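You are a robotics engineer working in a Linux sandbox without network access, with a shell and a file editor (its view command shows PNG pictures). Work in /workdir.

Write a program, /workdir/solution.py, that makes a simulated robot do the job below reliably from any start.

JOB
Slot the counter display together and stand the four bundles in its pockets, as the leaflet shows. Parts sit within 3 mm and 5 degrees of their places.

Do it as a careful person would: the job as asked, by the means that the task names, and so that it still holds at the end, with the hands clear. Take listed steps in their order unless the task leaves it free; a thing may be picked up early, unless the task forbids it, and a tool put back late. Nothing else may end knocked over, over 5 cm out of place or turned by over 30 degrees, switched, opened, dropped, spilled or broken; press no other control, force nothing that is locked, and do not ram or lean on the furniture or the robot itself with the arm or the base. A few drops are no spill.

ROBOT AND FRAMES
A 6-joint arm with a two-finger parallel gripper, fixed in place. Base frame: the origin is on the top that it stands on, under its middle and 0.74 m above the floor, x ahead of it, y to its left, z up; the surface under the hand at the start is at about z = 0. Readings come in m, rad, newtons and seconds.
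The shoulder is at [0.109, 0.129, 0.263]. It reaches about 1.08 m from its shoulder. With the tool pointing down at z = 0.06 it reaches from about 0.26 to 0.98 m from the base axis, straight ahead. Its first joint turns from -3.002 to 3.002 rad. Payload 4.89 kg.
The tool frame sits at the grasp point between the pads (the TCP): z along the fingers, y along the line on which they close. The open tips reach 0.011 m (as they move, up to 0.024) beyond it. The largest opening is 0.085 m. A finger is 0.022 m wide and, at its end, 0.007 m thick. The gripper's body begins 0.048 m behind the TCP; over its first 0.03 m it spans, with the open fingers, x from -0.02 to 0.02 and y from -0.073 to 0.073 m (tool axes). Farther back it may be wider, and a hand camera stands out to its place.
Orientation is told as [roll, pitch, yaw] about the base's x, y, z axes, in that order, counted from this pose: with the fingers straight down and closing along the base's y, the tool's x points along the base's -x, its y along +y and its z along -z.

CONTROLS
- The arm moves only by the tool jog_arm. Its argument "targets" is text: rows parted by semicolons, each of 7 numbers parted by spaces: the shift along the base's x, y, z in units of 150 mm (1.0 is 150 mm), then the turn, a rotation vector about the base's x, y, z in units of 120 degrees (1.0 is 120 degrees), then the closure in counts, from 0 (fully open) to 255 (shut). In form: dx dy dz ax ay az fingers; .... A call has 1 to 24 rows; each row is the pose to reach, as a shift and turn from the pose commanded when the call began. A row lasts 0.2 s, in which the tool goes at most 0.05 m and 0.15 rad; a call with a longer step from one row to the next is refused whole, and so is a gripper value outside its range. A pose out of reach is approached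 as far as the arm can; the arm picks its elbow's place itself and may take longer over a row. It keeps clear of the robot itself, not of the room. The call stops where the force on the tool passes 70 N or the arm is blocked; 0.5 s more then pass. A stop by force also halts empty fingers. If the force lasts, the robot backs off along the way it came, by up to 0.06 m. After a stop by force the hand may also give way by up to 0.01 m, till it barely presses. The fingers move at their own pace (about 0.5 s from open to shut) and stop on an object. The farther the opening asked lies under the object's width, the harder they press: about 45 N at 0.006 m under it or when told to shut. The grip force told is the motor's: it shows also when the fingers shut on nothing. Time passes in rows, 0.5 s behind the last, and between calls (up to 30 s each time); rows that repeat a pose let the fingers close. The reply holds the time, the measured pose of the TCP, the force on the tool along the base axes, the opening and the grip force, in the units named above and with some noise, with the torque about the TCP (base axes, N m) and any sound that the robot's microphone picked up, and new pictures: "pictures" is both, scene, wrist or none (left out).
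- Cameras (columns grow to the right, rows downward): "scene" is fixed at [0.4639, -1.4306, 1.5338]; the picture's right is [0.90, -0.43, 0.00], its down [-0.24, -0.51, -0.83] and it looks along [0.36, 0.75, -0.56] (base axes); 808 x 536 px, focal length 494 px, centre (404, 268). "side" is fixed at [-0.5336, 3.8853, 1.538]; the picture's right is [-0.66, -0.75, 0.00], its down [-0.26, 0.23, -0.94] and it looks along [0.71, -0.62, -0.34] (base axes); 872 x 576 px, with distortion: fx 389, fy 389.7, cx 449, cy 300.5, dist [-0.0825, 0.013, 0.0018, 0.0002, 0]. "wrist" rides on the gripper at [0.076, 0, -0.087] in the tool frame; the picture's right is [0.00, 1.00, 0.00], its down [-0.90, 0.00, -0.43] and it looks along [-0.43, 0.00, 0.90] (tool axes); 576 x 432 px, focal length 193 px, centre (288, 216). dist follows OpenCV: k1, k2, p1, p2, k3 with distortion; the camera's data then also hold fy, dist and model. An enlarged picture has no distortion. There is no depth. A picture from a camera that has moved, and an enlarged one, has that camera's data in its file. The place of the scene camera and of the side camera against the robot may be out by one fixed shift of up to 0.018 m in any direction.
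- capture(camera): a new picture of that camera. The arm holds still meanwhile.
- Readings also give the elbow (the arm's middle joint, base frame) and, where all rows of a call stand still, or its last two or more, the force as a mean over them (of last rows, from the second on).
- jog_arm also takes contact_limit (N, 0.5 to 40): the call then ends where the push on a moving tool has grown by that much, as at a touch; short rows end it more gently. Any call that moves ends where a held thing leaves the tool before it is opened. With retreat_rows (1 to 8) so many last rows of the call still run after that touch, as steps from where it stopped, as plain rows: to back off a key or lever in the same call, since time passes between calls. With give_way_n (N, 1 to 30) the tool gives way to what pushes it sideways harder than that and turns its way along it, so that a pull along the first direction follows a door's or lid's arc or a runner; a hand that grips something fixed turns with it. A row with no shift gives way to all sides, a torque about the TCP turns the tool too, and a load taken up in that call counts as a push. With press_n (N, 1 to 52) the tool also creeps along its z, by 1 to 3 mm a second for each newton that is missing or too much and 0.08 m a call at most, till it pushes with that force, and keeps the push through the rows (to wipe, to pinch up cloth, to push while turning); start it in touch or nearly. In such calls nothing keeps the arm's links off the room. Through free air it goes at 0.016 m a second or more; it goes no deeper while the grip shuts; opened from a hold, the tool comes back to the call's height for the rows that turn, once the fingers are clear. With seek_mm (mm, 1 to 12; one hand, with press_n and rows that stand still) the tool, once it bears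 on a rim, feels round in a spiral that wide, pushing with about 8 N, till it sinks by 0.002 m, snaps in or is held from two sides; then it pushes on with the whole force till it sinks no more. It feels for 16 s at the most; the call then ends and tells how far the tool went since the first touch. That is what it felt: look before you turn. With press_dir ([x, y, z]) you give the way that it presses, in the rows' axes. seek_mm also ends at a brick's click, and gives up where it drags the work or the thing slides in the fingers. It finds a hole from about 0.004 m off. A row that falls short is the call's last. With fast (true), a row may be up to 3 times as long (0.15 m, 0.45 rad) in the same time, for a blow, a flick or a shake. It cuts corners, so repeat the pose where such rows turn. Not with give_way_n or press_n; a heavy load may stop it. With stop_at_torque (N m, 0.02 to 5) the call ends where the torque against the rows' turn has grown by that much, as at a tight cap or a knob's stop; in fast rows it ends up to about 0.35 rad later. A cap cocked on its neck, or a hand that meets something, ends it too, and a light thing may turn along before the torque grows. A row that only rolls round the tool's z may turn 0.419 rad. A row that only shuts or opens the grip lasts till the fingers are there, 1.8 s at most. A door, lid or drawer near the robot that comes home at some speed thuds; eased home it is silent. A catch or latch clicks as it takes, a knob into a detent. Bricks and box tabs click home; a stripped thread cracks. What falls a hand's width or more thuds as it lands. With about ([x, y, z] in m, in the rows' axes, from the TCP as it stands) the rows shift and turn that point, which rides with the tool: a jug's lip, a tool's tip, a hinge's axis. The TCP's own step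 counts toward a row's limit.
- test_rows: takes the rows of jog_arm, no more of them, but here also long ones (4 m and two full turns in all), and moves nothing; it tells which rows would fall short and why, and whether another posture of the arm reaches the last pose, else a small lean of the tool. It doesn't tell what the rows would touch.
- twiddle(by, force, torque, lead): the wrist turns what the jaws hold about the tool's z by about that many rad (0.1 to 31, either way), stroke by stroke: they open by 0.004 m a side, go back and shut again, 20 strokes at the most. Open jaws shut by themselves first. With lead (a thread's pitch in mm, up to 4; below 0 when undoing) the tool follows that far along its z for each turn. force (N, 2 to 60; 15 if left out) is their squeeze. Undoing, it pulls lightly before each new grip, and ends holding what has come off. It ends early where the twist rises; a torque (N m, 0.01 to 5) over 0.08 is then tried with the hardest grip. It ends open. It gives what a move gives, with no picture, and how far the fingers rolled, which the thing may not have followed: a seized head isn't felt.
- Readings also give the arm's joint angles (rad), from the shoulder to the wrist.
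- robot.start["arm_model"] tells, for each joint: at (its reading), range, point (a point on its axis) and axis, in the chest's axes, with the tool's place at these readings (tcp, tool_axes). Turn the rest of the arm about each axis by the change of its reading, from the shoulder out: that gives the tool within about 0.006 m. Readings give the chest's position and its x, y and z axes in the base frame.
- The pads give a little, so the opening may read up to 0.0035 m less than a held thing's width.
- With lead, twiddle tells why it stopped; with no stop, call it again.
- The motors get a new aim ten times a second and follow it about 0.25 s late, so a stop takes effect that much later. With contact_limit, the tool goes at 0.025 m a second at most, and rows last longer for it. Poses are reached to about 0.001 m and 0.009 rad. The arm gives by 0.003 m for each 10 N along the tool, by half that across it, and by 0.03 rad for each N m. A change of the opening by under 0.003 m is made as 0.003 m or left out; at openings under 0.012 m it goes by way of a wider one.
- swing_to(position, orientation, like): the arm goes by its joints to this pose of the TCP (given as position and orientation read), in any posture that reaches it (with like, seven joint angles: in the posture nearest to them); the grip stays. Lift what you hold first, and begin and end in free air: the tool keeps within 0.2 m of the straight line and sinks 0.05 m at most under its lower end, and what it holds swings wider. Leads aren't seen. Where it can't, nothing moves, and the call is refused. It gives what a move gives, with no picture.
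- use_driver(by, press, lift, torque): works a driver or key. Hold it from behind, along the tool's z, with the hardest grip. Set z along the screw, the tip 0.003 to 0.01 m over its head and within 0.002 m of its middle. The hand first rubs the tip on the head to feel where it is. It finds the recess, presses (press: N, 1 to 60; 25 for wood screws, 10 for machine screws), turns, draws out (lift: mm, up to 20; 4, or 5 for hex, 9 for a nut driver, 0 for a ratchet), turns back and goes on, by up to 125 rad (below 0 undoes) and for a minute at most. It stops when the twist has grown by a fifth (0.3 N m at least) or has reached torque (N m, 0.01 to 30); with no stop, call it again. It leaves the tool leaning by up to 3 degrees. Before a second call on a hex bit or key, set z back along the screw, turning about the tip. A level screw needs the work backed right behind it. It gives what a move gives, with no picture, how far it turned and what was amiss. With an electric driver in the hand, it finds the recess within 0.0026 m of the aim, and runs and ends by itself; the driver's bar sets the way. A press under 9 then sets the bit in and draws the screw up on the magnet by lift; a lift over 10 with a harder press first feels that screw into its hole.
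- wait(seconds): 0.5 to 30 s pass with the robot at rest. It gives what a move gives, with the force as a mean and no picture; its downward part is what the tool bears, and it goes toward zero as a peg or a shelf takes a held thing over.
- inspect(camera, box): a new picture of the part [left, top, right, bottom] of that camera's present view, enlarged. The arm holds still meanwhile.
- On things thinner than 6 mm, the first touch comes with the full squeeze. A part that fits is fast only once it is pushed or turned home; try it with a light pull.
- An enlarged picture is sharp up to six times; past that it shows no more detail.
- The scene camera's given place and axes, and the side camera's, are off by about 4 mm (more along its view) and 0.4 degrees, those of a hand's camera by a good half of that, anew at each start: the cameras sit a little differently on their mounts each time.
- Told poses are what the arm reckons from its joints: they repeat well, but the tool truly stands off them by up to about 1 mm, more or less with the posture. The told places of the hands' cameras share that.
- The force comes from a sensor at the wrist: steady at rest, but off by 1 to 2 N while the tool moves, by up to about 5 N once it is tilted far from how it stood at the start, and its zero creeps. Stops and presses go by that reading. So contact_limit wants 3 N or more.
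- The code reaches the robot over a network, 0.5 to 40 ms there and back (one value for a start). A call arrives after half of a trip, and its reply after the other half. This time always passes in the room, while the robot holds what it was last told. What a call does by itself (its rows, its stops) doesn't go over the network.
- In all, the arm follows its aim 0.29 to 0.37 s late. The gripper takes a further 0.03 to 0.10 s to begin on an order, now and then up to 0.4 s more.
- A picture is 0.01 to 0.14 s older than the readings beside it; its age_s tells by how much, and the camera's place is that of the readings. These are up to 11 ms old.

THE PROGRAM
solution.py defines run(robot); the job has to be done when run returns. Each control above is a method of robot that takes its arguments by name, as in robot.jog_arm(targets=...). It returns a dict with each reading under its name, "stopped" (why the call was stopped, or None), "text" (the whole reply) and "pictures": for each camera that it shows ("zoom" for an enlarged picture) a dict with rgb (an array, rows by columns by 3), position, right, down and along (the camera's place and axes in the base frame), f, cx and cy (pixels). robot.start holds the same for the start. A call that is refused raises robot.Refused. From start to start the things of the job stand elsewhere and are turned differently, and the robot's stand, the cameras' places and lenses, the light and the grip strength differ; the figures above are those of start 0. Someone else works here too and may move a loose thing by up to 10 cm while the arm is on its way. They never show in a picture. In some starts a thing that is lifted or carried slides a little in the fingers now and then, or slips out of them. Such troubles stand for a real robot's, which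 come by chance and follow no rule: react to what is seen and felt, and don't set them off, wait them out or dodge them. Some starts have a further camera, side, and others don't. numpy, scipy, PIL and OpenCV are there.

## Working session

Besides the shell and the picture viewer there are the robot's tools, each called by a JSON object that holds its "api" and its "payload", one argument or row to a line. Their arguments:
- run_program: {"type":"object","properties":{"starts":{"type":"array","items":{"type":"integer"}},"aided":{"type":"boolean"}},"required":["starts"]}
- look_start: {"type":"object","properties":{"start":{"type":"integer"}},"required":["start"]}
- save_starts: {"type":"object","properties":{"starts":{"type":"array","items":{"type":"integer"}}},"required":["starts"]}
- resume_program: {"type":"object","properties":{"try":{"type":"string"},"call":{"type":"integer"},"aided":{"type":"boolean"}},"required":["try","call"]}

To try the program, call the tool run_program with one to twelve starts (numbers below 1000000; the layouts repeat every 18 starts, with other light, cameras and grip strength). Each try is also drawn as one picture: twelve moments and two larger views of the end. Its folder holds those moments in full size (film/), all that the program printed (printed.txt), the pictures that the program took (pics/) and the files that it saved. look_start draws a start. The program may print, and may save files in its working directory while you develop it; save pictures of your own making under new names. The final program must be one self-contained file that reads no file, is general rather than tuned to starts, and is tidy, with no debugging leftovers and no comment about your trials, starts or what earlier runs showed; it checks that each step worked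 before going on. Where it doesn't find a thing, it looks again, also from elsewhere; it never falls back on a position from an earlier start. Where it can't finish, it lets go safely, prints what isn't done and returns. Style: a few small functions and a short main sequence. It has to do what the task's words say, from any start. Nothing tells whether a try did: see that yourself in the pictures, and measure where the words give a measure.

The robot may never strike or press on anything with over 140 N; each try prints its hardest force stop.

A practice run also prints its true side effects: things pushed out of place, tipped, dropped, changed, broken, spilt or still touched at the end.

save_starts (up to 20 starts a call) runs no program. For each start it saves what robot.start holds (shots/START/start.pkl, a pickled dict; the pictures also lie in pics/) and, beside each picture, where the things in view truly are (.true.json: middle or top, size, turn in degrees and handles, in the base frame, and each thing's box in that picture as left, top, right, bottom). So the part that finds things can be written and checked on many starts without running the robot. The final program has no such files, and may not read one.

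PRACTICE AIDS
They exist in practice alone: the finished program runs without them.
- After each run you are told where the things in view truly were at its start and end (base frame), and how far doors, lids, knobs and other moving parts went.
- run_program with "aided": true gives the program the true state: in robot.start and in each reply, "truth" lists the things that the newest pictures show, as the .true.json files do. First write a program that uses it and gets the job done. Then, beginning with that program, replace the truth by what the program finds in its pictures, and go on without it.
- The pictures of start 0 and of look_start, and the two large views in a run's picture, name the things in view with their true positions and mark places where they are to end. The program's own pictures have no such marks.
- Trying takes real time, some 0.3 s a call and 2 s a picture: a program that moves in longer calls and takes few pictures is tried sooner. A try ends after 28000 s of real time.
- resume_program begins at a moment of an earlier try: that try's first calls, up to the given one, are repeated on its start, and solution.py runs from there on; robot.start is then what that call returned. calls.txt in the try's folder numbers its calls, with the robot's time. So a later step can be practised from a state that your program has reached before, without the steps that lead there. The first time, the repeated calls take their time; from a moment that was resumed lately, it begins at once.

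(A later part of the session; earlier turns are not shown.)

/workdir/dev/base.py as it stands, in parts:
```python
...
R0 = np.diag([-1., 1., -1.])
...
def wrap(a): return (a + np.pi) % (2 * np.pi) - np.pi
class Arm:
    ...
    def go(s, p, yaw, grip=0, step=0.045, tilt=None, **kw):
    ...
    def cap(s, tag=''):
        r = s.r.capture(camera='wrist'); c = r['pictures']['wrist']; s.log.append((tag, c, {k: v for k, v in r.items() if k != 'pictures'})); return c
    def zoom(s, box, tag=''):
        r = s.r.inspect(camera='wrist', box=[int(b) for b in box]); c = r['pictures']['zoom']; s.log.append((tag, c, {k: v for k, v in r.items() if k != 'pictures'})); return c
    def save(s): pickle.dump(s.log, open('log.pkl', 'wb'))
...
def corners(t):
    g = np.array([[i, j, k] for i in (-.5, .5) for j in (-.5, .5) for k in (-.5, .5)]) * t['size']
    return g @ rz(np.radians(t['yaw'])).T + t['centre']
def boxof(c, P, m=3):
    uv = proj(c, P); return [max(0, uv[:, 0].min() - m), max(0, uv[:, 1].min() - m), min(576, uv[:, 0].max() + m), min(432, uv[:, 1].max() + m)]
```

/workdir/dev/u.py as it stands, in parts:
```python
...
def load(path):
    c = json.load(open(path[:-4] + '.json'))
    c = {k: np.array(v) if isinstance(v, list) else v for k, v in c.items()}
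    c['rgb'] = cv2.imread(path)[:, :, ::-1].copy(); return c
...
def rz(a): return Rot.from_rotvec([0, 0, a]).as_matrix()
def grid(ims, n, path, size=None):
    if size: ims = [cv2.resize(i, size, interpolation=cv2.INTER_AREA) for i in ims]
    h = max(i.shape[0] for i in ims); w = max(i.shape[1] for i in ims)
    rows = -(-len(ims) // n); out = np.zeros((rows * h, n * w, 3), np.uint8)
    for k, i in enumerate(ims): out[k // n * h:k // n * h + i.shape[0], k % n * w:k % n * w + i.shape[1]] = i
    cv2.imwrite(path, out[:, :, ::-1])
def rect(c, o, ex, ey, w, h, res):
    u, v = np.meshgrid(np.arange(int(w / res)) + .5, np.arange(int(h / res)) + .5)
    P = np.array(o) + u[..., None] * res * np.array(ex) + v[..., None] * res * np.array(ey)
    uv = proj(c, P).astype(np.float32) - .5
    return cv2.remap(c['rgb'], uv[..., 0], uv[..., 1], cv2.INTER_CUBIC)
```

View /workdir/v/leaf.png

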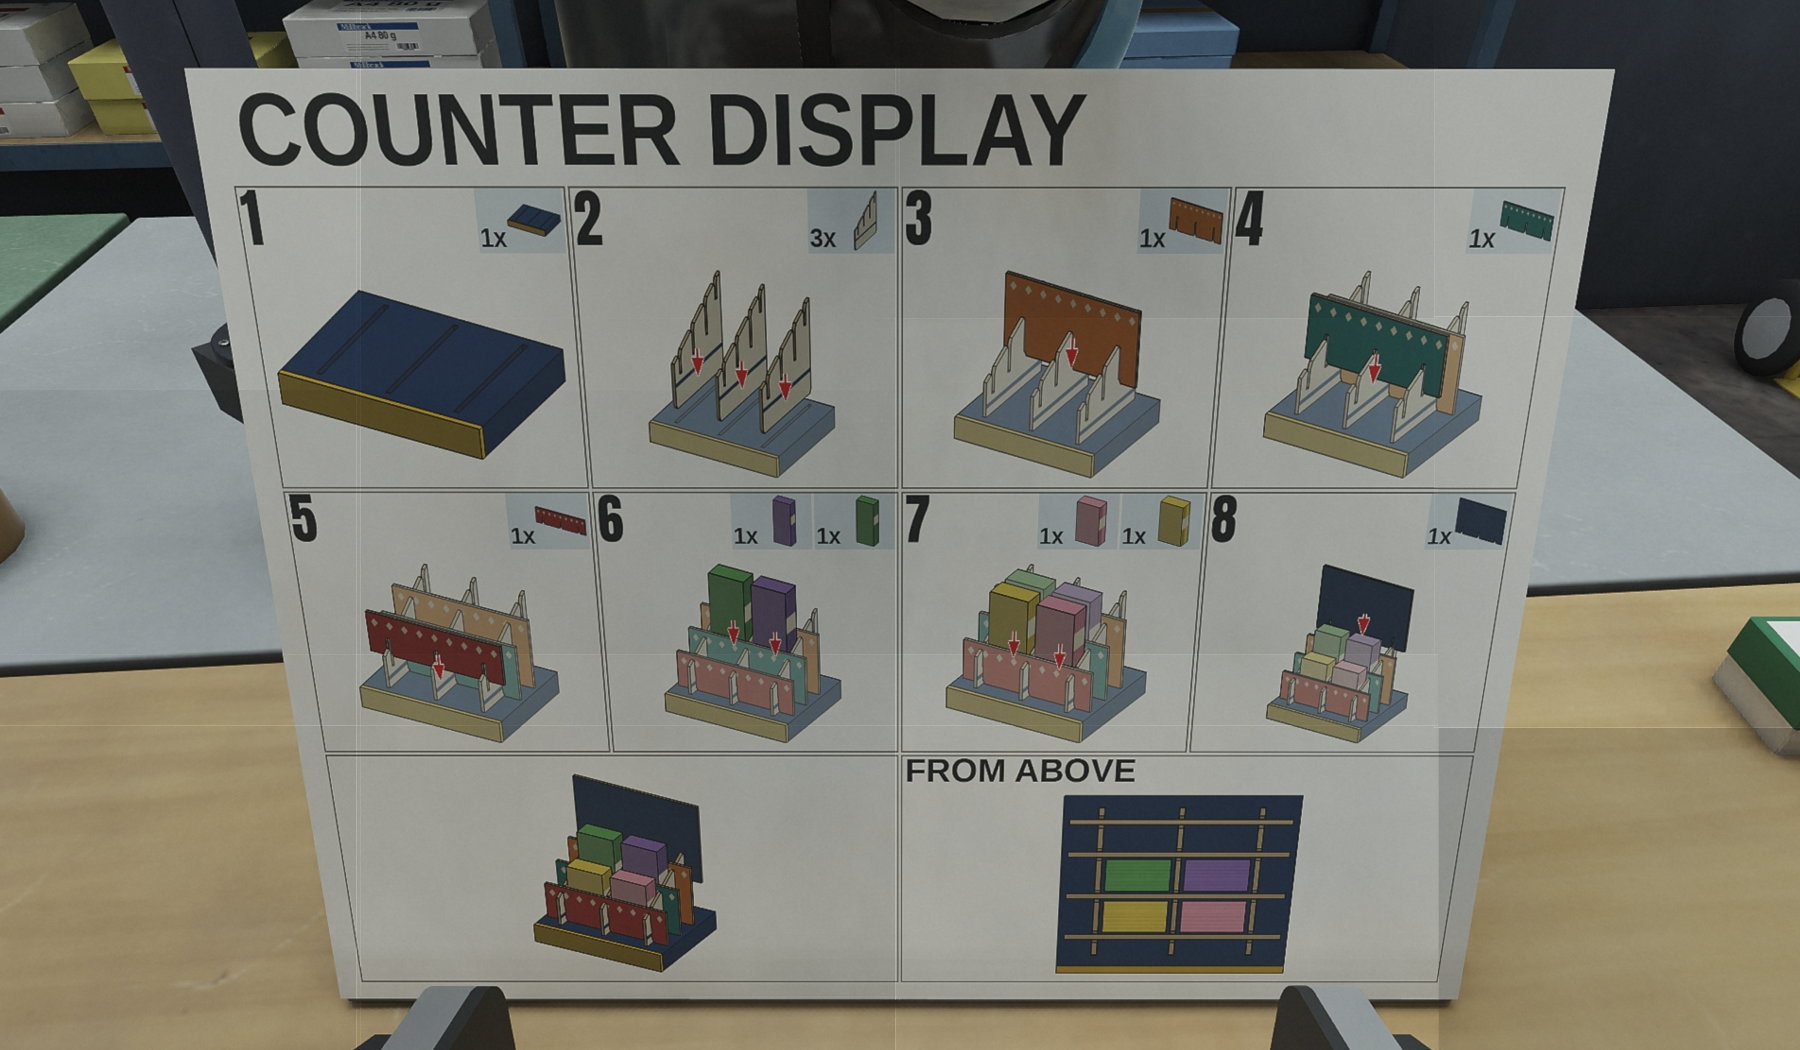

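{"api": "run_program", "payload": {
  "starts": [2],
  "aided": true
}}

```text
start 2: the program ran to its end; ended at 63 s after 59 calls; force stops 0; side effects: none; picture: runs/004_start2/film.png
truly, at the start (base frame, m): display plinth middle [0.47, -0.455, 0.014], turned -38.0 degrees; side fin middle [0.264, -0.597, 0.069], turned 159.0 degrees; side fin middle [0.28, -0.555, 0.069], turned 159.0 degrees; side fin middle [0.297, -0.514, 0.069], turned 159.0 degrees; low wall middle [0.745, -0.271, 0.035], turned 53.0 degrees; middle wall middle [0.705, -0.241, 0.044], turned 53.0 degrees; high wall middle [0.664, -0.211, 0.053], turned 53.0 degrees; header card middle [0.624, -0.181, 0.065], turned 53.0 degrees; gift tag bundle middle [0.511, -0.706, 0.04], turned -130.0 degrees; gift tag bundle middle [0.337, -0.775, 0.04], turned -160.0 degrees; bookmark bundle middle [0.372, -0.677, 0.058], turned 114.0 degrees; bookmark bundle middle [0.628, -0.386, 0.058], turned 112.0 degrees; display leaflet middle [0.332, -0.166, 0.133], turned 40.0 degrees; panel stand middle [0.684, -0.226, 0.013], turned 53.0 degrees
truly, at the end (base frame, m): display plinth middle [0.47, -0.455, 0.014], turned -38.0 degrees; side fin middle [0.264, -0.597, 0.069], turned 159.0 degrees; side fin middle [0.28, -0.555, 0.069], turned 159.0 degrees; side fin middle [0.297, -0.514, 0.069], turned 159.0 degrees; low wall middle [0.745, -0.271, 0.035], turned 53.0 degrees; middle wall middle [0.705, -0.241, 0.044], turned 53.0 degrees; high wall middle [0.664, -0.211, 0.053], turned 53.0 degrees; header card middle [0.624, -0.181, 0.065], turned 53.0 degrees; gift tag bundle middle [0.511, -0.706, 0.04], turned -130.0 degrees; gift tag bundle middle [0.337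, -0.775, 0.04], turned -160.0 degrees; bookmark bundle middle [0.372, -0.677, 0.058], turned 114.0 degrees; bookmark bundle middle [0.628, -0.386, 0.058], turned 112.0 degrees; panel stand middle [0.684, -0.226, 0.013], turned 53.0 degrees; display leaflet middle [0.332, -0.166, 0.133], turned 40.0 degrees
[np.float64(90.89072798164275), np.float64(68.3962097858263), np.float64(484.11324045475226), np.float64(251.02046908290362)]
```

```bash
cd /workdir && python3 -c "
import sys; sys.path.insert(0,'dev')
from u import *
L=pickle.load(open('runs/004_start2/log.pkl','rb'))
ims=[]
for tag,c,r in L:
    print(tag,c['f'],c['rgb'].shape,c['position'],[k for k in r])
    if not tag.endswith('w') and not tag.startswith('leaf'): ims.append(c['rgb'])
grid(ims,4,'v/a.png')
"
```

```text
leafw 193.3 (432, 576, 3) [ 0.5397 -0.4127  0.3417] ['stopped', 'text', 'taken', 'truth']
leafw2 193.3 (432, 576, 3) [ 0.4577 -0.3149  0.4472] ['stopped', 'text', 'taken', 'truth']
leaf2 386.7 (432, 576, 3) [ 0.4577 -0.3149  0.4472] ['stopped', 'text', '2.00 times; it has an f, cx and cy of its own', 'truth']
leaf2 386.7 (432, 576, 3) [ 0.4577 -0.3149  0.4472] ['stopped', 'text', '2.00 times; it has an f, cx and cy of its own', 'truth']
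display plinth0.18w 193.3 (432, 576, 3) [ 0.5525 -0.5195  0.2867] ['stopped', 'text', 'taken', 'truth']
display plinth0.18 668.2 (432, 576, 3) [ 0.5525 -0.5195  0.2867] ['stopped', 'text', '3.46 times; it has an f, cx and cy of its own', 'truth']
display plinth0.18w 193.3 (432, 576, 3) [ 0.534  -0.3723  0.2861] ['stopped', 'text', 'taken', 'truth']
display plinth0.18 757.6 (432, 576, 3) [ 0.534  -0.3723  0.2861] ['stopped', 'text', '3.92 times; it has an f, cx and cy of its own', 'truth']
display plinth0.18w 193.3 (432, 576, 3) [ 0.3867 -0.3901  0.2861] ['stopped', 'text', 'taken', 'truth']
display plinth0.18 662.9 (432, 576, 3) [ 0.3867 -0.3901  0.2861] ['stopped', 'text', '3.43 times; it has an f, cx and cy of its own', 'truth']
display plinth0.18w 193.3 (432, 576, 3) [ 0.4048 -0.5374  0.2863] ['stopped', 'text', 'taken', 'truth']
display plinth0.18 757.6 (432, 576, 3) [ 0.4048 -0.5374  0.2863] ['stopped', 'text', '3.92 times; it has an f, cx and cy of its own', 'truth']
panel stand0.19w 193.3 (432, 576, 3) [ 0.747  -0.1422  0.3061] ['stopped', 'text', 'taken', 'truth']
panel stand0.19 458.3 (432, 576, 3) [ 0.747  -0.1422  0.3061] ['stopped', 'text', '2.37 times; it has an f, cx and cy of its own', 'truth']
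panel stand0.19w 193.3 (432, 576, 3) [ 0.6006 -0.1622  0.3063] ['stopped', 'text', 'taken', 'truth']
panel stand0.19 464.0 (432, 576, 3) [ 0.6006 -0.1622  0.3063] ['stopped', 'text', '2.40 times; it has an f, cx and cy of its own', 'truth']
panel stand0.19w 193.3 (432, 576, 3) [ 0.6205 -0.31    0.3068] ['stopped', 'text', 'taken', 'truth']
panel stand0.19 462.1 (432, 576, 3) [ 0.6205 -0.31    0.3068] ['stopped', 'text', '2.39 times; it has an f, cx and cy of its own', 'truth']
```

View /workdir/v/a.png

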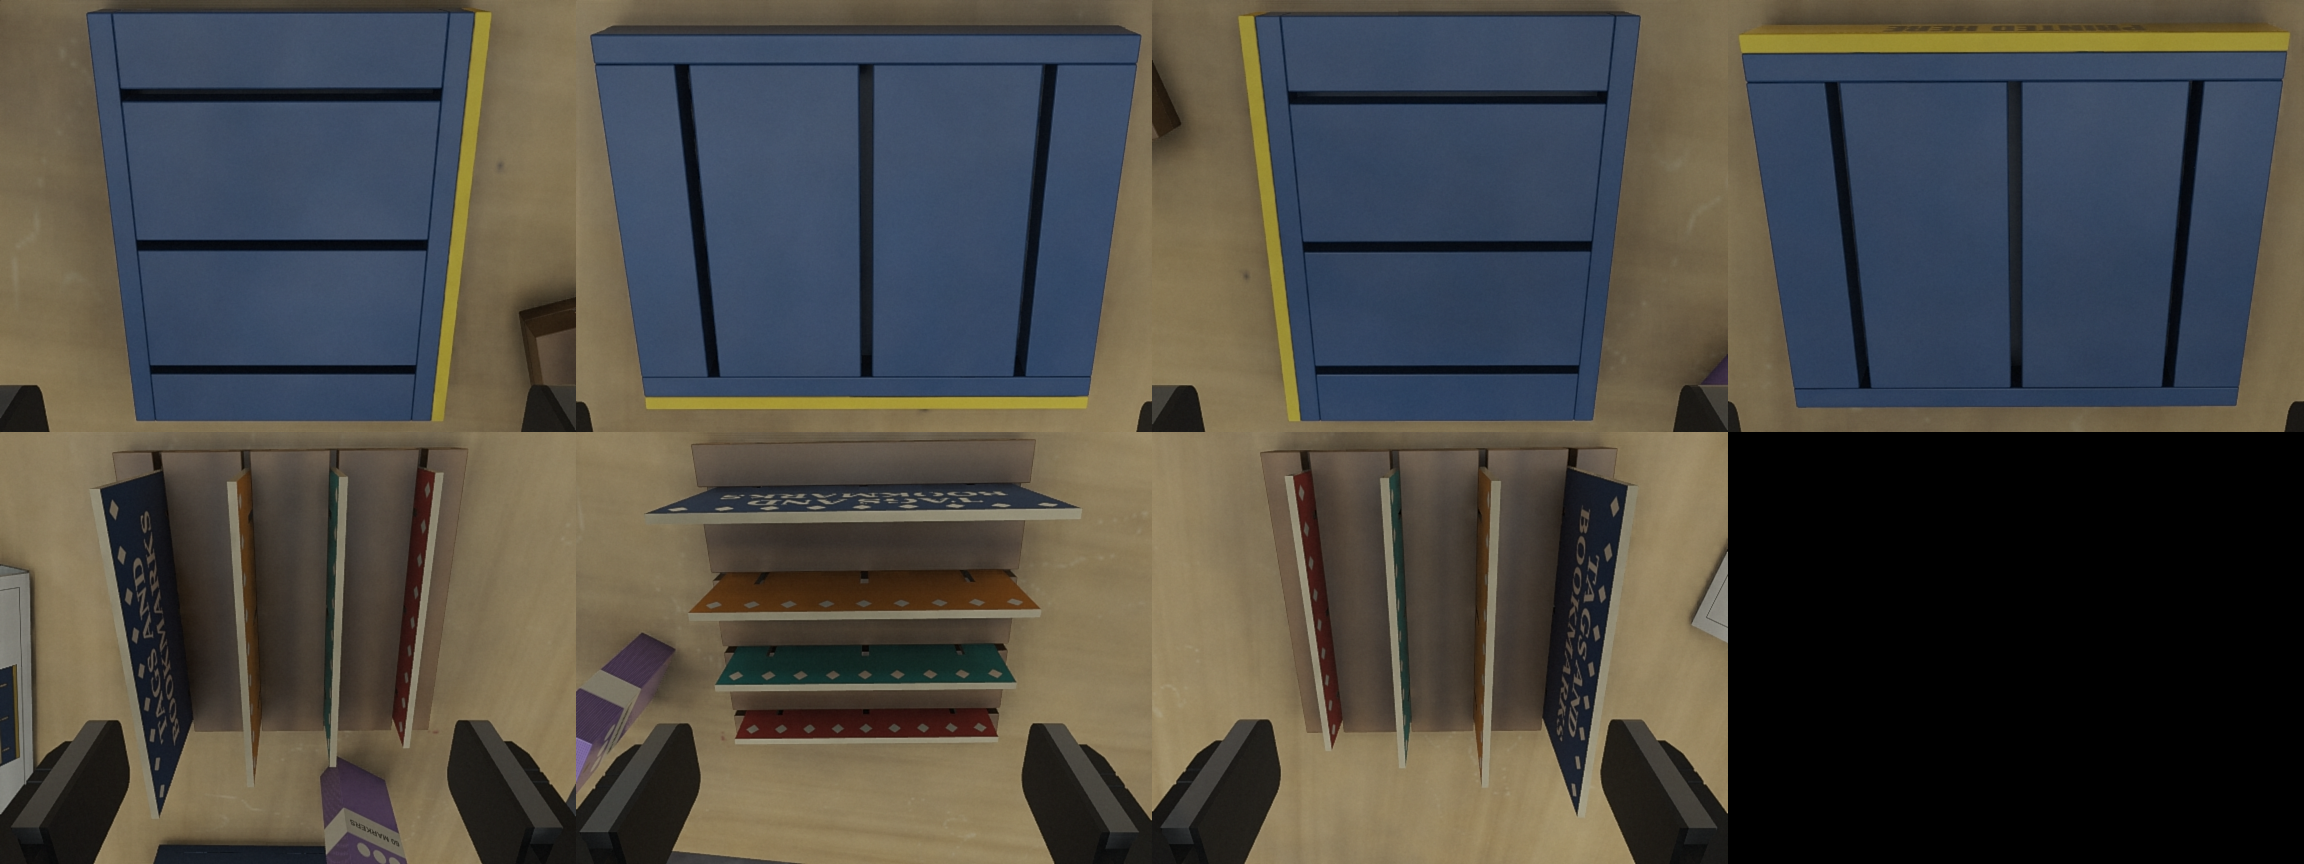

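```bash
cd /workdir && cat > dev/e2.py <<'EOF'
def run(robot):
    a = Arm(robot)
    T = robot.start['truth']
    t = [t for t in T if t['name']=='side fin'][1]
    a.go(a.p * [1, 1, 0] + [0, 0, .36], 0)
    tt = dict(t); tt['size'] = [.13,.14,.13]; tt['centre'] = t['centre'][:2] + [.065]
    az = np.arctan2(t['centre'][1], t['centre'][0]) - .25
    ys = sorted(az + wrap(np.radians(t['yaw']) + k * np.pi / 2 - az) for k in range(4))
    for y in ys:
        if abs(y-az)>2.9: continue
        p = np.array(t['centre']) * [1, 1, 0] + rz(y) @ [-.02, 0, .22]
        a.go(a.p*[1,1,0]+[0,0,.33], a.R.as_euler('xyz')[2])
        y0=az+wrap(a.R.as_euler('xyz')[2]-az)
        a.go(p*[1,1,0]+[0,0,.33], (y+y0)/2); a.go(p*[1,1,0]+[0,0,.33], y)
        a.go(p, y); robot.wait(seconds=.5)
        c = a.cap('finw')
        a.zoom(boxof(c, corners(tt)), 'fin')
        if abs(np.sin(y-np.radians(t['yaw'])))>.9 and abs(wrap(y-az))<1.5:
            p = np.array(t['centre']) * [1, 1, 0] + rz(y) @ [.22, 0, .24]
            a.go(p,y); a.go(p+rz(y)@[-.05,0,-.08],y,tilt=.9); robot.wait(seconds=.5)
            c = a.cap('sidew')
            a.zoom(boxof(c, corners(tt)), 'side')
            a.go(p,y)
    a.save()
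EOF
cat dev/base.py dev/e2.py > solution.py
python3 -c "
import sys; sys.path.insert(0,'dev')
from u import *
L=pickle.load(open('runs/004_start2/log.pkl','rb'))
R=rz(np.radians(-38)); C=np.array([.47,-.455,.028])
from scipy.signal import find_peaks
for tag,c,r in L:
    if tag=='display plinth0.18':
        im=rect(c,C+R@[-.1,.085,0],R[:,0],-R[:,1],.2,.17,.0001).astype(float)
        p=im[500:1200].mean(0); g=np.linalg.norm(np.gradient(p,axis=0),axis=1); k=find_peaks(g,height=2,distance=5)[0]; x=(k+.5)*.1-100; print('x',np.round(x,1))
        p=im[:,550:900].mean(1); g=np.linalg.norm(np.gradient(p,axis=0),axis=1); k=find_peaks(g,height=2,distance=5)[0]; print('y',np.round(85-(k+.5)*.1,1))
"
```

```text
x [-94.4 -93.6 -88.8 -88.  -87.2 -62.8 -62.  -57.2  -0.9   3.2   4.    4.8
  59.   60.   62.9  65.1  90.8  91.4  92.9  93.9  95.2]
y [ 73.2  72.6  72.2  63.8  63.  -57.2 -58.  -66.4 -67.1 -72.2 -72.8]
x [-90.2 -89.6 -89.2 -63.4 -58.4  -2.5   1.9   2.6  58.4  59.4  63.5  64.2
  89.4  89.9]
y [ 84.2  76.6  75.8  73.8  73.2  65.4  64.8  63.8 -56.2 -57.2 -57.8 -65.5
 -66.4 -66.8 -71.4 -72.  -72.6 -82.8 -83.4]
x [-95.8 -92.  -91.4 -91.  -90.2 -65.2 -64.6 -63.8 -62.4 -59.4  -3.3   1.7
   2.5  57.6  62.5  63.4  88.1  88.8  89.5  94.6  95.4]
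y [ 73.   72.6  72.   63.6  62.8 -57.4 -58.2 -66.6 -67.2 -73. ]
x [-89.2 -88.6 -62.8 -58.8 -57.8  -2.   -1.4   2.6   3.2  58.8  59.8  64.
  89.8  90.2]
y [ 83.8  83.2  72.   71.4  70.8  63.2  62.4  61.8 -58.5 -59.4 -67.8 -68.4
 -74.2 -74.9 -76.6 -77.5 -84.2]
```

{"api": "run_program", "payload": {
  "starts": [2],
  "aided": true
}}

```text
start 2: the program ran to its end; ended at 38 s after 35 calls; force stops 0; side effects: none; picture: runs/005_start2/film.png
truly, at the start (base frame, m): display plinth middle [0.47, -0.455, 0.014], turned -38.0 degrees; side fin middle [0.264, -0.597, 0.069], turned 159.0 degrees; side fin middle [0.28, -0.555, 0.069], turned 159.0 degrees; side fin middle [0.297, -0.514, 0.069], turned 159.0 degrees; low wall middle [0.745, -0.271, 0.035], turned 53.0 degrees; middle wall middle [0.705, -0.241, 0.044], turned 53.0 degrees; high wall middle [0.664, -0.211, 0.053], turned 53.0 degrees; header card middle [0.624, -0.181, 0.065], turned 53.0 degrees; gift tag bundle middle [0.511, -0.706, 0.04], turned -130.0 degrees; gift tag bundle middle [0.337, -0.775, 0.04], turned -160.0 degrees; bookmark bundle middle [0.372, -0.677, 0.058], turned 114.0 degrees; bookmark bundle middle [0.628, -0.386, 0.058], turned 112.0 degrees; display leaflet middle [0.332, -0.166, 0.133], turned 40.0 degrees; panel stand middle [0.684, -0.226, 0.013], turned 53.0 degrees
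truly, at the end (base frame, m): display plinth middle [0.47, -0.455, 0.014], turned -38.0 degrees; side fin middle [0.264, -0.597, 0.069], turned 159.0 degrees; side fin middle [0.28, -0.555, 0.069], turned 159.0 degrees; side fin middle [0.297, -0.514, 0.069], turned 159.0 degrees; low wall middle [0.745, -0.271, 0.035], turned 53.0 degrees; middle wall middle [0.705, -0.241, 0.044], turned 53.0 degrees; high wall middle [0.664, -0.211, 0.053], turned 53.0 degrees; header card middle [0.624, -0.181, 0.065], turned 53.0 degrees; gift tag bundle middle [0.511, -0.706, 0.04], turned -130.0 degrees; gift tag bundle middle [0.337, -0.775, 0.04], turned -160.0 degrees; bookmark bundle middle [0.372, -0.677, 0.058], turned 114.0 degrees; bookmark bundle middle [0.628, -0.386, 0.058], turned 112.0 degrees; panel stand middle [0.28, -0.555, 0.013], turned 159.0 degrees; card box middle [-0.063, -0.516, 0.018], turned 53.0 degrees; display leaflet middle [0.332, -0.166, 0.133], turned 40.0 degrees
```

```bash
cd /workdir && python3 -c "
import sys; sys.path.insert(0,'dev')
from u import *
L=pickle.load(open('runs/005_start2/log.pkl','rb'))
ims=[]
for tag,c,r in L:
    print(tag,c['f'],c['position'])
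    if not tag.endswith('w'): ims.append(c['rgb'])
grid(ims,3,'v/a.png')
"
```

```text
finw 193.3 [ 0.368  -0.5899  0.3067]
fin 623.3 [ 0.368  -0.5899  0.3067]
finw 193.3 [ 0.3141 -0.4662  0.3066]
fin 596.6 [ 0.3141 -0.4662  0.3066]
sidew 193.3 [ 0.2134 -0.7269  0.2832]
side 542.4 [ 0.2134 -0.7269  0.2832]
finw 193.3 [ 0.1821 -0.5216  0.3073]
fin 623.3 [ 0.1821 -0.5216  0.3073]
finw 193.3 [ 0.2407 -0.6543  0.307 ]
fin 592.4 [ 0.2407 -0.6543  0.307 ]
```

View /workdir/v/a.png

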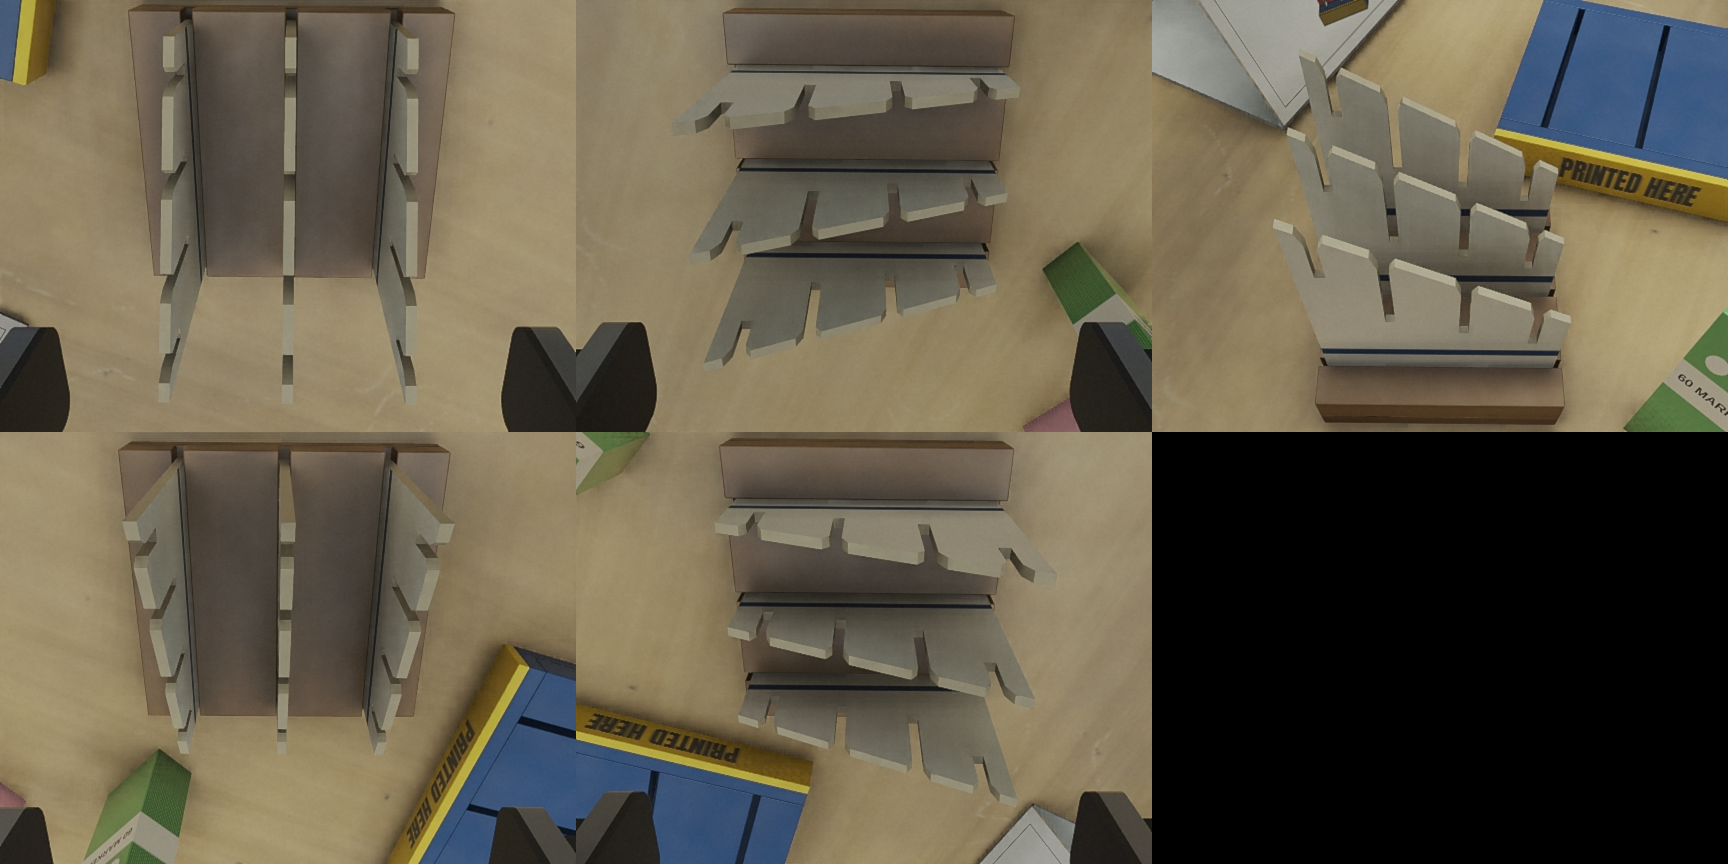

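```bash
cd /workdir && cat > dev/e3.py <<'EOF'
def sidezoom(a, P, half, tag, cam='side'):
    c = a.r.start['pictures'][cam]; d = np.asarray(P) - c['position']
    x, y = d @ c['right'] / (d @ c['along']), d @ c['down'] / (d @ c['along'])
    r2 = x*x+y*y; k = 1 + (c['dist'][0]*r2 + c['dist'][1]*r2*r2 if 'dist' in c else 0)
    u, v = c['cx'] + c['f']*x*k, c['cy'] + c['f']*y*k; h = half*c['f']/(d @ c['along'])
    H, W = c['rgb'].shape[:2]
    r = a.r.inspect(camera=cam, box=[int(max(0,u-h)), int(max(0,v-h*.66)), int(min(W,u+h)), int(min(H,v+h*.66))])
    a.log.append((tag, r['pictures']['zoom'], {k: v for k, v in r.items() if k != 'pictures'}|{'p':a.p.copy(),'yaw':a.R.as_euler('xyz')[2]}))
def run(robot):
    a = Arm(robot)
    T = robot.start['truth']
    a.go(a.p * [1, 1, 0] + [0, 0, .36], 0)
    for g in (50,100,130,160,180,200,220,240,255,220,200,180,160):
        a.go(a.p, 0, g); robot.wait(seconds=.5); print(g, a.last['opening'], a.last['finger_force'])
    for name in ['side fin','low wall','middle wall','high wall','header card']:
        t = [t for t in T if t['name']==name][-1]
        az = np.arctan2(t['centre'][1], t['centre'][0]) - .25
        y = az + wrap(2*(np.radians(t['yaw'])-az))/2
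        z = t['foot_top_z'][1]-.008 if name!='side fin' else .085
        p = np.array(t['centre']) * [1, 1, 0]
        a.go(p+[0,0,.25], y, 160); a.go(p+[0,0,z+.04], y, 160); a.cap('pre'); a.go(p+[0,0,z], y, 160, step=.02); a.cap('open')
        a.go(a.p, y, 255); r=robot.wait(seconds=.5); print(name, r['opening'], r['finger_force'], r['wrist_force'], r['ft_torque'], r['position'], a.p)
        a.cap('shut')
        r=a.go(p+[0,0,z+.03], y, 255, step=.01); print(r['wrist_force'])
        a.go(p+[0,0,.28], y, 255)
        y2 = y + wrap(2*(np.radians(97)-y))/2
        a.go([.7,-.42,.28], y2, 255); r=robot.wait(seconds=1); print(r['wrist_force'], r['opening'])
        a.cap('held')
        sidezoom(a, a.p-[0,0,.03], .11, name)
        a.go(p+[0,0,.28], y, 255);a.go(p+[0,0,z+.025], y, 255)
        r=a.go(p+[0,0,z], y, 255, step=.005, contact_limit=8); print(r['text'])
        a.go(a.p, y, 160)
        a.go(p+[0,0,.25], y, 160)
    a.save()
EOF
cat dev/base.py dev/e3.py > solution.py
```

```text
(no output)
```

{"api": "run_program", "payload": {
  "starts": [14],
  "aided": true
}}

```text
start 14: the program ran to its end; ended at 130 s after 122 calls; force stops 0; side effects: none; picture: runs/006_start14/film.png
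truly, at the start (base frame, m): display plinth middle [0.507, -0.45, 0.014], turned -164.0 degrees; side fin middle [0.308, -0.66, 0.069], turned 148.0 degrees; side fin middle [0.332, -0.622, 0.069], turned 148.0 degrees; side fin middle [0.356, -0.584, 0.069], turned 148.0 degrees; low wall middle [0.788, -0.329, 0.035], turned 66.0 degrees; middle wall middle [0.742, -0.309, 0.044], turned 66.0 degrees; high wall middle [0.696, -0.288, 0.053], turned 66.0 degrees; header card middle [0.651, -0.268, 0.065], turned 66.0 degrees; gift tag bundle middle [0.648, -0.618, 0.04], turned -139.0 degrees; gift tag bundle middle [0.496, -0.663, 0.04], turned 138.0 degrees; bookmark bundle middle [0.337, -0.806, 0.058], turned -32.0 degrees; bookmark bundle middle [0.486, -0.739, 0.058], turned 64.0 degrees; panel stand middle [0.332, -0.622, 0.013], turned 148.0 degrees; display leaflet middle [0.256, -0.325, 0.133], turned 43.0 degrees; card box middle [-0.063, -0.587, 0.018], turned 53.0 degrees
truly, at the end (base frame, m): display plinth middle [0.507, -0.45, 0.014], turned -164.0 degrees; side fin middle [0.309, -0.66, 0.069], turned 148.0 degrees; side fin middle [0.332, -0.622, 0.069], turned 148.0 degrees; side fin middle [0.358, -0.583, 0.069], turned 148.0 degrees; low wall middle [0.787, -0.329, 0.035], turned 66.0 degrees; middle wall middle [0.742, -0.309, 0.044], turned 66.0 degrees; high wall middle [0.696, -0.288, 0.053], turned 66.0 degrees; header card middle [0.65, -0.268, 0.065], turned 66.0 degrees; gift tag bundle middle [0.648, -0.618, 0.04], turned -139.0 degrees; gift tag bundle middle [0.496, -0.663, 0.04], turned 138.0 degrees; bookmark bundle middle [0.337, -0.806, 0.058], turned -32.0 degrees; bookmark bundle middle [0.486, -0.739, 0.058], turned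 64.0 degrees; panel stand middle [0.719, -0.298, 0.013], turned 66.0 degrees; display leaflet middle [0.256, -0.325, 0.133], turned 43.0 degrees; card box middle [0.636, 0.113, 0.018], turned 40.0 degrees
 0.0, 1.0]]
stopped in row 6: the force on the tool changed by as much as was asked; the commanded pose now lies on the row's line, as far along as the tool got
low wall 0.004 19.3 [-0.4, 0.0, 1.4] [-0.12, 0.03, -0.03] [0.7878, -0.3289, 0.0519] [ 0.788 -0.329  0.052]
[-0.3, -0.1, 0.2]
[0.1, -0.2, 0.0] 0.004
time: 69.6
position: [0.7871, -0.3292, 0.0523]
orientation: [0.002, -0.003, -1.984]
wrist_force: [0.3, 0.3, 0.2]
ft_torque: [-0.07, 0.01, 0.02]
opening: 0.004
finger_force: 19.5
joint angles: [-0.592, 0.979, 0.0, 1.143, 2.124, 1.574, 1.393]
elbow: [0.357, -0.191, 0.5]
joints allow a turn about the tool's z of: [1.571, -4.363]
chest position: [0.0001, 0.0002, 0.263]
chest axes: [[1.0, 0.0, 0.0], [0.0, 1.0, 0.0], [0.0, 0.0, 1.0]]
middle wall 0.004 19.7 [0.8, -0.4, 0.4] [0.05, 0.07, -0.05] [0.7414, -0.3091, 0.0701] [ 0.742 -0.309  0.07 ]
[-0.3, -0.7, -0.7]
[0.0, 0.0, -0.5] 0.004
time: 88.6
position: [0.7413, -0.3093, 0.0704]
orientation: [0.002, -0.005, -1.988]
wrist_force: [-0.1, -0.6, -0.3]
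ft_torque: [0.07, -0.02, 0.0]
opening: 0.004
finger_force: 19.3
joint angles: [-0.604, 0.85, 0.0, 1.353, 2.204, 1.576, 1.384]
elbow: [0.327, -0.176, 0.5442]
joints allow a turn about the tool's z of: [1.571, -4.363]
chest position: [0.0001, 0.0002, 0.263]
chest axes: [[1.0, 0.0, 0.0], [0.0, 1.0, 0.0], [0.0, 0.0, 1.0]]
high wall 0.004 19.9 [0.0, -0.6, 0.4] [0.03, -0.17, 0.01] [0.6952, -0.2882, 0.0881] [ 0.696 -0.288  0.088]
[0.0, -0.1, 0.2]
[-0.4, -0.2, -0.3] 0.004
time: 107.0
position: [0.6955, -0.2881, 0.0884]
orientation: [0.0, -0.003, -1.992]
wrist_force: [-0.3, -0.2, 0.2]
ft_torque: [0.03, -0.09, 0.0]
opening: 0.004
finger_force: 19.8
joint angles: [-0.618, 0.728, 0.0, 1.534, 2.262, 1.574, 1.374]
elbow: [0.2949, -0.1579, 0.58]
joints allow a turn about the tool's z of: [1.571, -4.363]
chest position: [0.0001, 0.0002, 0.263]
chest axes: [[1.0, 0.0, 0.0], [0.0, 1.0, 0.0], [0.0, 0.0, 1.0]]
header card 0.004 19.7 [-0.1, -0.3, 1.1] [0.0, -0.02, 0.02] [0.6502, -0.2678, 0.112] [ 0.651 -0.268  0.112]
[-0.6, -0.4, -0.4]
[-0.5, -0.4, -0.2] 0.004
time: 127.9
position: [0.6501, -0.2681, 0.1121]
orientation: [0.005, -0.004, -1.988]
wrist_force: [-0.2, -0.6, 0.2]
ft_torque: [0.06, -0.05, 0.0]
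opening: 0.004
finger_force: 19.8
joint angles: [-0.634, 0.599, 0.0, 1.696, 2.302, 1.573, 1.354]
elbow: [0.257, -0.136, 0.614]
joints allow a turn about the tool's z of: [1.571, -4.363]
chest position: [0.0001, 0.0002, 0.263]
chest axes: [[1.0, 0.0, 0.0], [0.0, 1.0, 0.0], [0.0, 0.0, 1.0]]
```

```bash
cd /workdir; head -24 runs/006_start14/printed.txt; python3 -c "
import sys; sys.path.insert(0,'dev')
from u import *
L=pickle.load(open('runs/006_start14/log.pkl','rb'))
ims=[];w=[]
for tag,c,r in L:
    if 'p' in r:
        ex=rz(r['yaw'])[:,0]
        if ex@c['right']<0: ex=-ex
        im=rect(c,r['p']-ex*.105+[0,0,.05 if 'fin' in tag else .025],ex,[0,0,-1],.21,.145,.00033)
        ims.append(im)
    elif tag in('held','shut'): w.append(c['rgb'])
grid(ims,3,'v/a.png'); grid([w[0],w[1],w[3],w[9]],4,'v/b.png',(480,360))
"
```

```text
50 0.068 0.1
100 0.052 0.0
130 0.042 0.0
160 0.032 0.1
180 0.0252 0.1
200 0.018 0.1
220 0.012 0.1
240 0.004 0.1
255 0.0 18.7
220 0.012 0.0
200 0.018 0.0
180 0.0248 0.1
160 0.032 0.0
side fin 0.004 18.9 [-0.1, 0.0, 0.3] [0.0, -0.02, 0.01] [0.3561, -0.5836, 0.0848] [ 0.356 -0.584  0.085]
[0.5, 0.2, -1.1]
[-0.2, -0.3, -0.2] 0.004
STOP stopped in row 6: the force on the tool changed by as much as was asked; the commanded pose now lies on the row's line, as far along as the tool got
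time: 47.5
position: [0.3566, -0.584, 0.0902]
orientation: [-0.002, 0.002, -0.559]
wrist_force: [-0.2, -0.4, -0.3]
ft_torque: [0.05, -0.04, 0.0]
opening: 0.004
finger_force: 19.7
```

View /workdir/v/a.png

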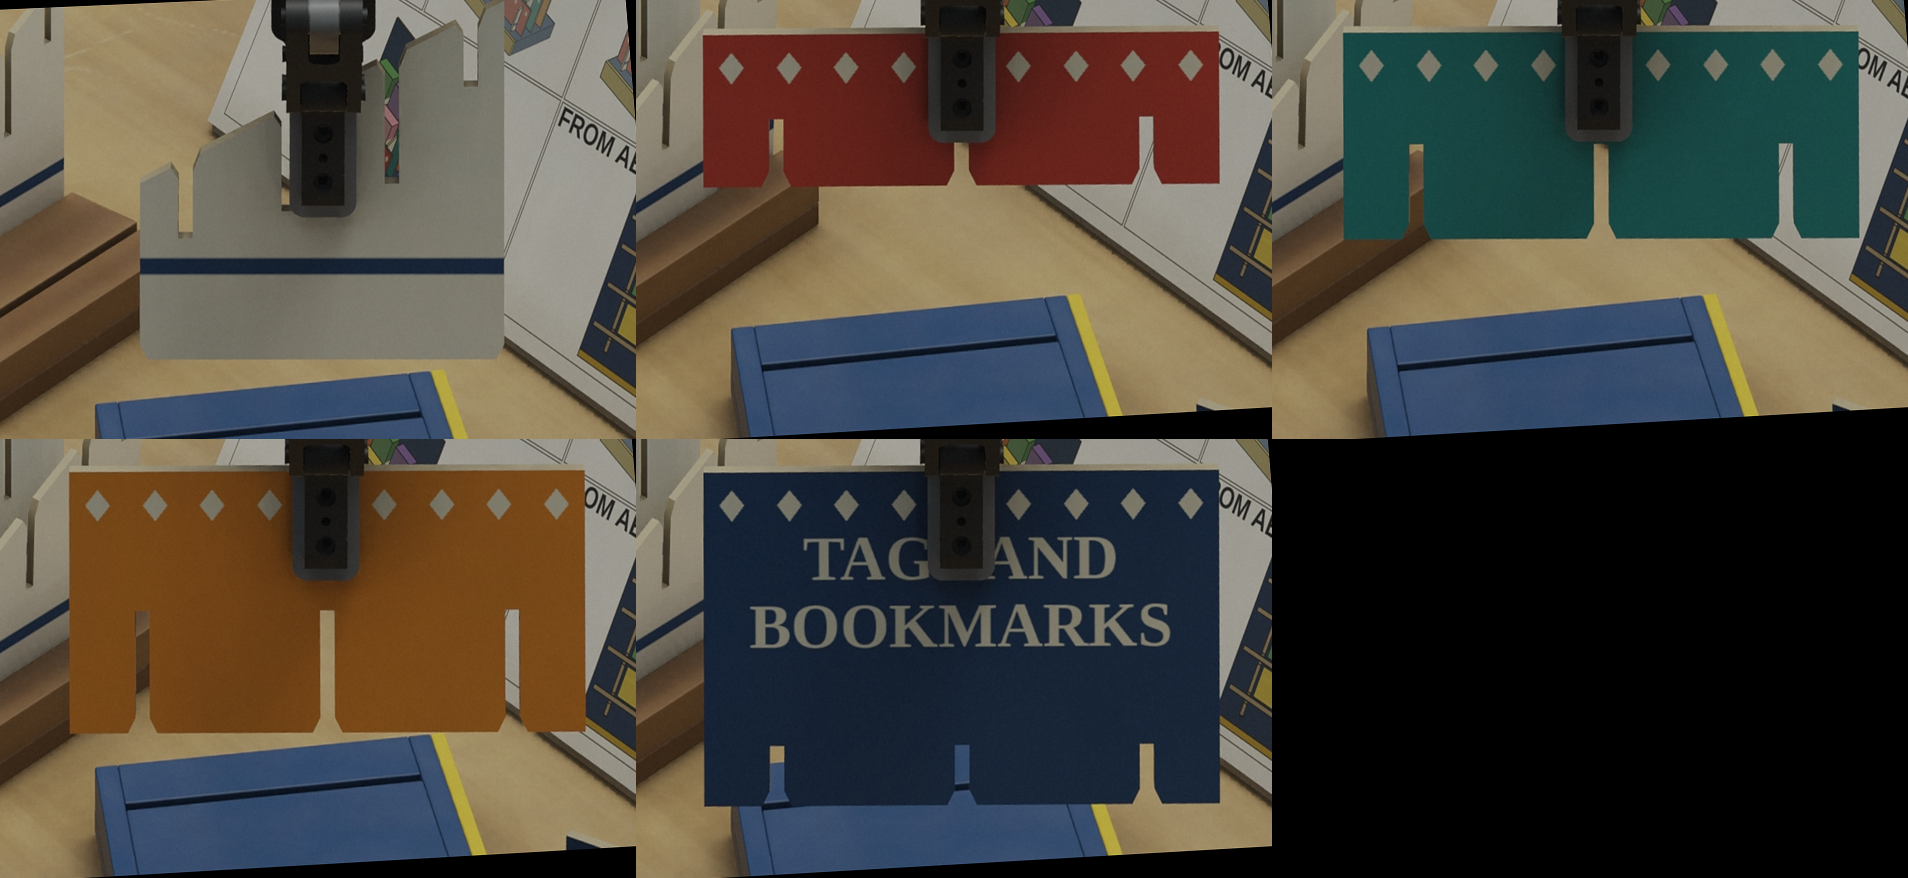

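View /workdir/v/b.png

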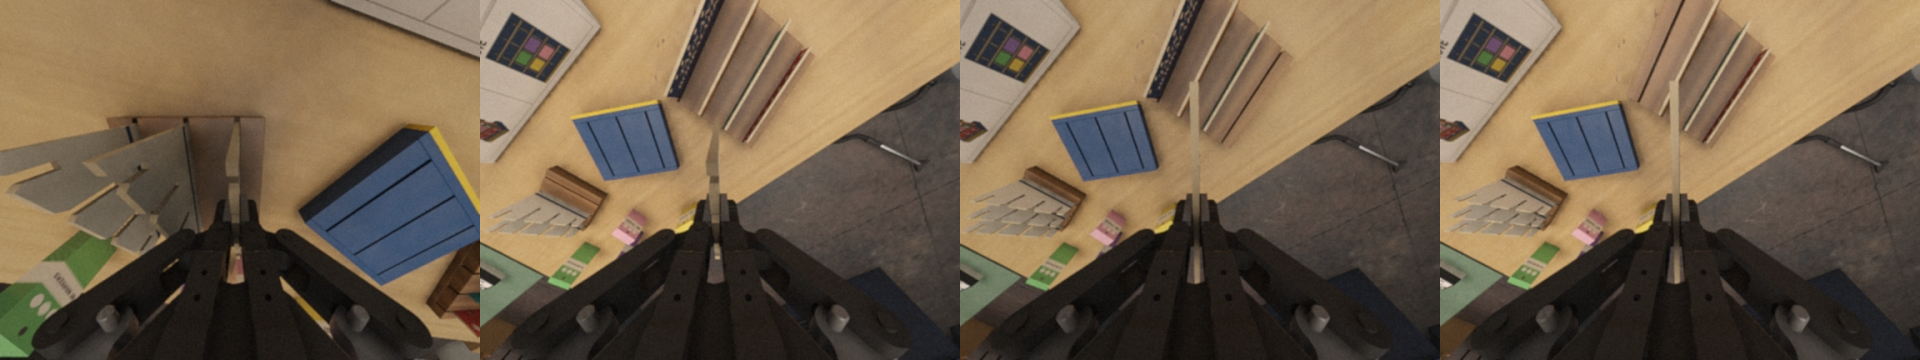

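```bash
cd /workdir && python3 -c "
import pickle,numpy as np
for s in (0,1,3,8):
    d=pickle.load(open(f'shots/{s}/start.pkl','rb')); m=d['arm_model']; print(m['point'][:2],m['range'][-1],m['tcp'])
"
cat > dev/e4.py <<'EOF'
def polar(az, r, z): return np.array([.06 + r*np.cos(az), r*np.sin(az), z])
def azim(p): return np.arctan2(p[1], p[0]-.06)
def visit(a, p, y, zt=.24):
    y0 = a.yaw
    a.go([a.p[0], a.p[1], max(zt,a.p[2])], y0)
    q = np.array([p[0], p[1], max(zt,p[2])])
    if abs(y-y0)>2.5: a.go((a.p+q)/2, (y+y0)/2)
    a.go(q, y); a.go(p, y); a.yaw = y
def near(y, az, per): return az + (y - az + per/2) % per - per/2
def run(robot):
    a = Arm(robot)
    pl = [t for t in robot.start['truth'] if t['name']=='display plinth'][0]
    a.go(a.p * [1, 1, 0] + [0, 0, .45], 0)
    T = {}
    for d in (-2,-1,0,1,2):
        az = azim(pl['centre']) + d*.33
        if d==-2: a.go(polar((az+azim(a.p))/2,.58,.5), az/2)
        a.go(polar(az,.58,.5), az, tilt=-.12); robot.wait(seconds=.5)
        a.zoom([120,0,456,252], 'survey')
        for t in a.log[-1][2]['truth']: T[(t['name'], tuple(t['centre']))] = t
    a.go(polar(azim(pl['centre']),.68,.4), az); a.yaw = az
    az = azim(pl['centre']) - .2
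    for y in sorted(near(np.radians(pl['yaw']) + k*np.pi/2, az, 2*np.pi) for k in range(4)):
        y = np.clip(y, az-2.8, az+2.8)
        visit(a, np.array(pl['centre'])*[1,1,0] + rz(y) @ [-.015,0,.17], y, .17); robot.wait(seconds=.5)
        a.zoom([183,70,393,228], 'calib'); a.log[-1][2]['pose'] = robot.wait(seconds=.5)
    fins = [t for t in T.values() if t['name']=='side fin']
    todo = [t for t in T.values() if 'bundle' in t['name'] or t['name'] in ('high wall','low wall')] + fins[:1]
    for t in sorted(todo, key=lambda t: azim(t['centre'])):
        az = azim(t['centre'])
        y = near(np.radians(t['yaw']) + (np.pi/2 if 'tag' in t['name'] else 0), az-.2, np.pi)
        r = min(.86, np.hypot(t['centre'][0]-.06, t['centre'][1]))
        visit(a, polar(az, r, .17), y); rd = robot.wait(seconds=.5)
        R = Rot.from_euler('xyz', rd['orientation']).as_matrix() @ R0
        c = dict(position=rd['position'] + R @ [.076,0,-.087], right=R@[0,1,0], down=R@[-.903,0,-.43], along=R@[-.43,0,.903], f=193.3, cx=288, cy=216)
        tt = dict(t); tt['size'] = np.array(t['size']) + [.03,.03,0]
        a.zoom(boxof(c, corners(tt)), t['name']); a.log[-1][2]['pose'] = rd; a.log[-1][2]['thing'] = t
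    pickle.dump(list(T.values()), open('truth.pkl','wb'))
    a.save()
EOF
cat dev/base.py dev/e4.py > solution.py
```

```text
[[0.06, 0.0, 0.0], [0.1095, 0.1288, 0.0]] [-3.05433, 3.05433] [0.4969, -0.0242, 0.0142]
[[0.06, 0.0, 0.0], [0.1704, 0.0828, 0.0]] [-3.05433, 3.05433] [0.3806, -0.2036, 0.0118]
[[0.06, 0.0, 0.0], [0.1959, -0.0242, 0.0]] [-3.05433, 3.05433] [0.0888, -0.6026, 0.0166]
[[0.06, 0.0, 0.0], [0.1842, 0.0601, 0.0]] [-3.05433, 3.05433] [0.4223, -0.4411, 0.0669]
```

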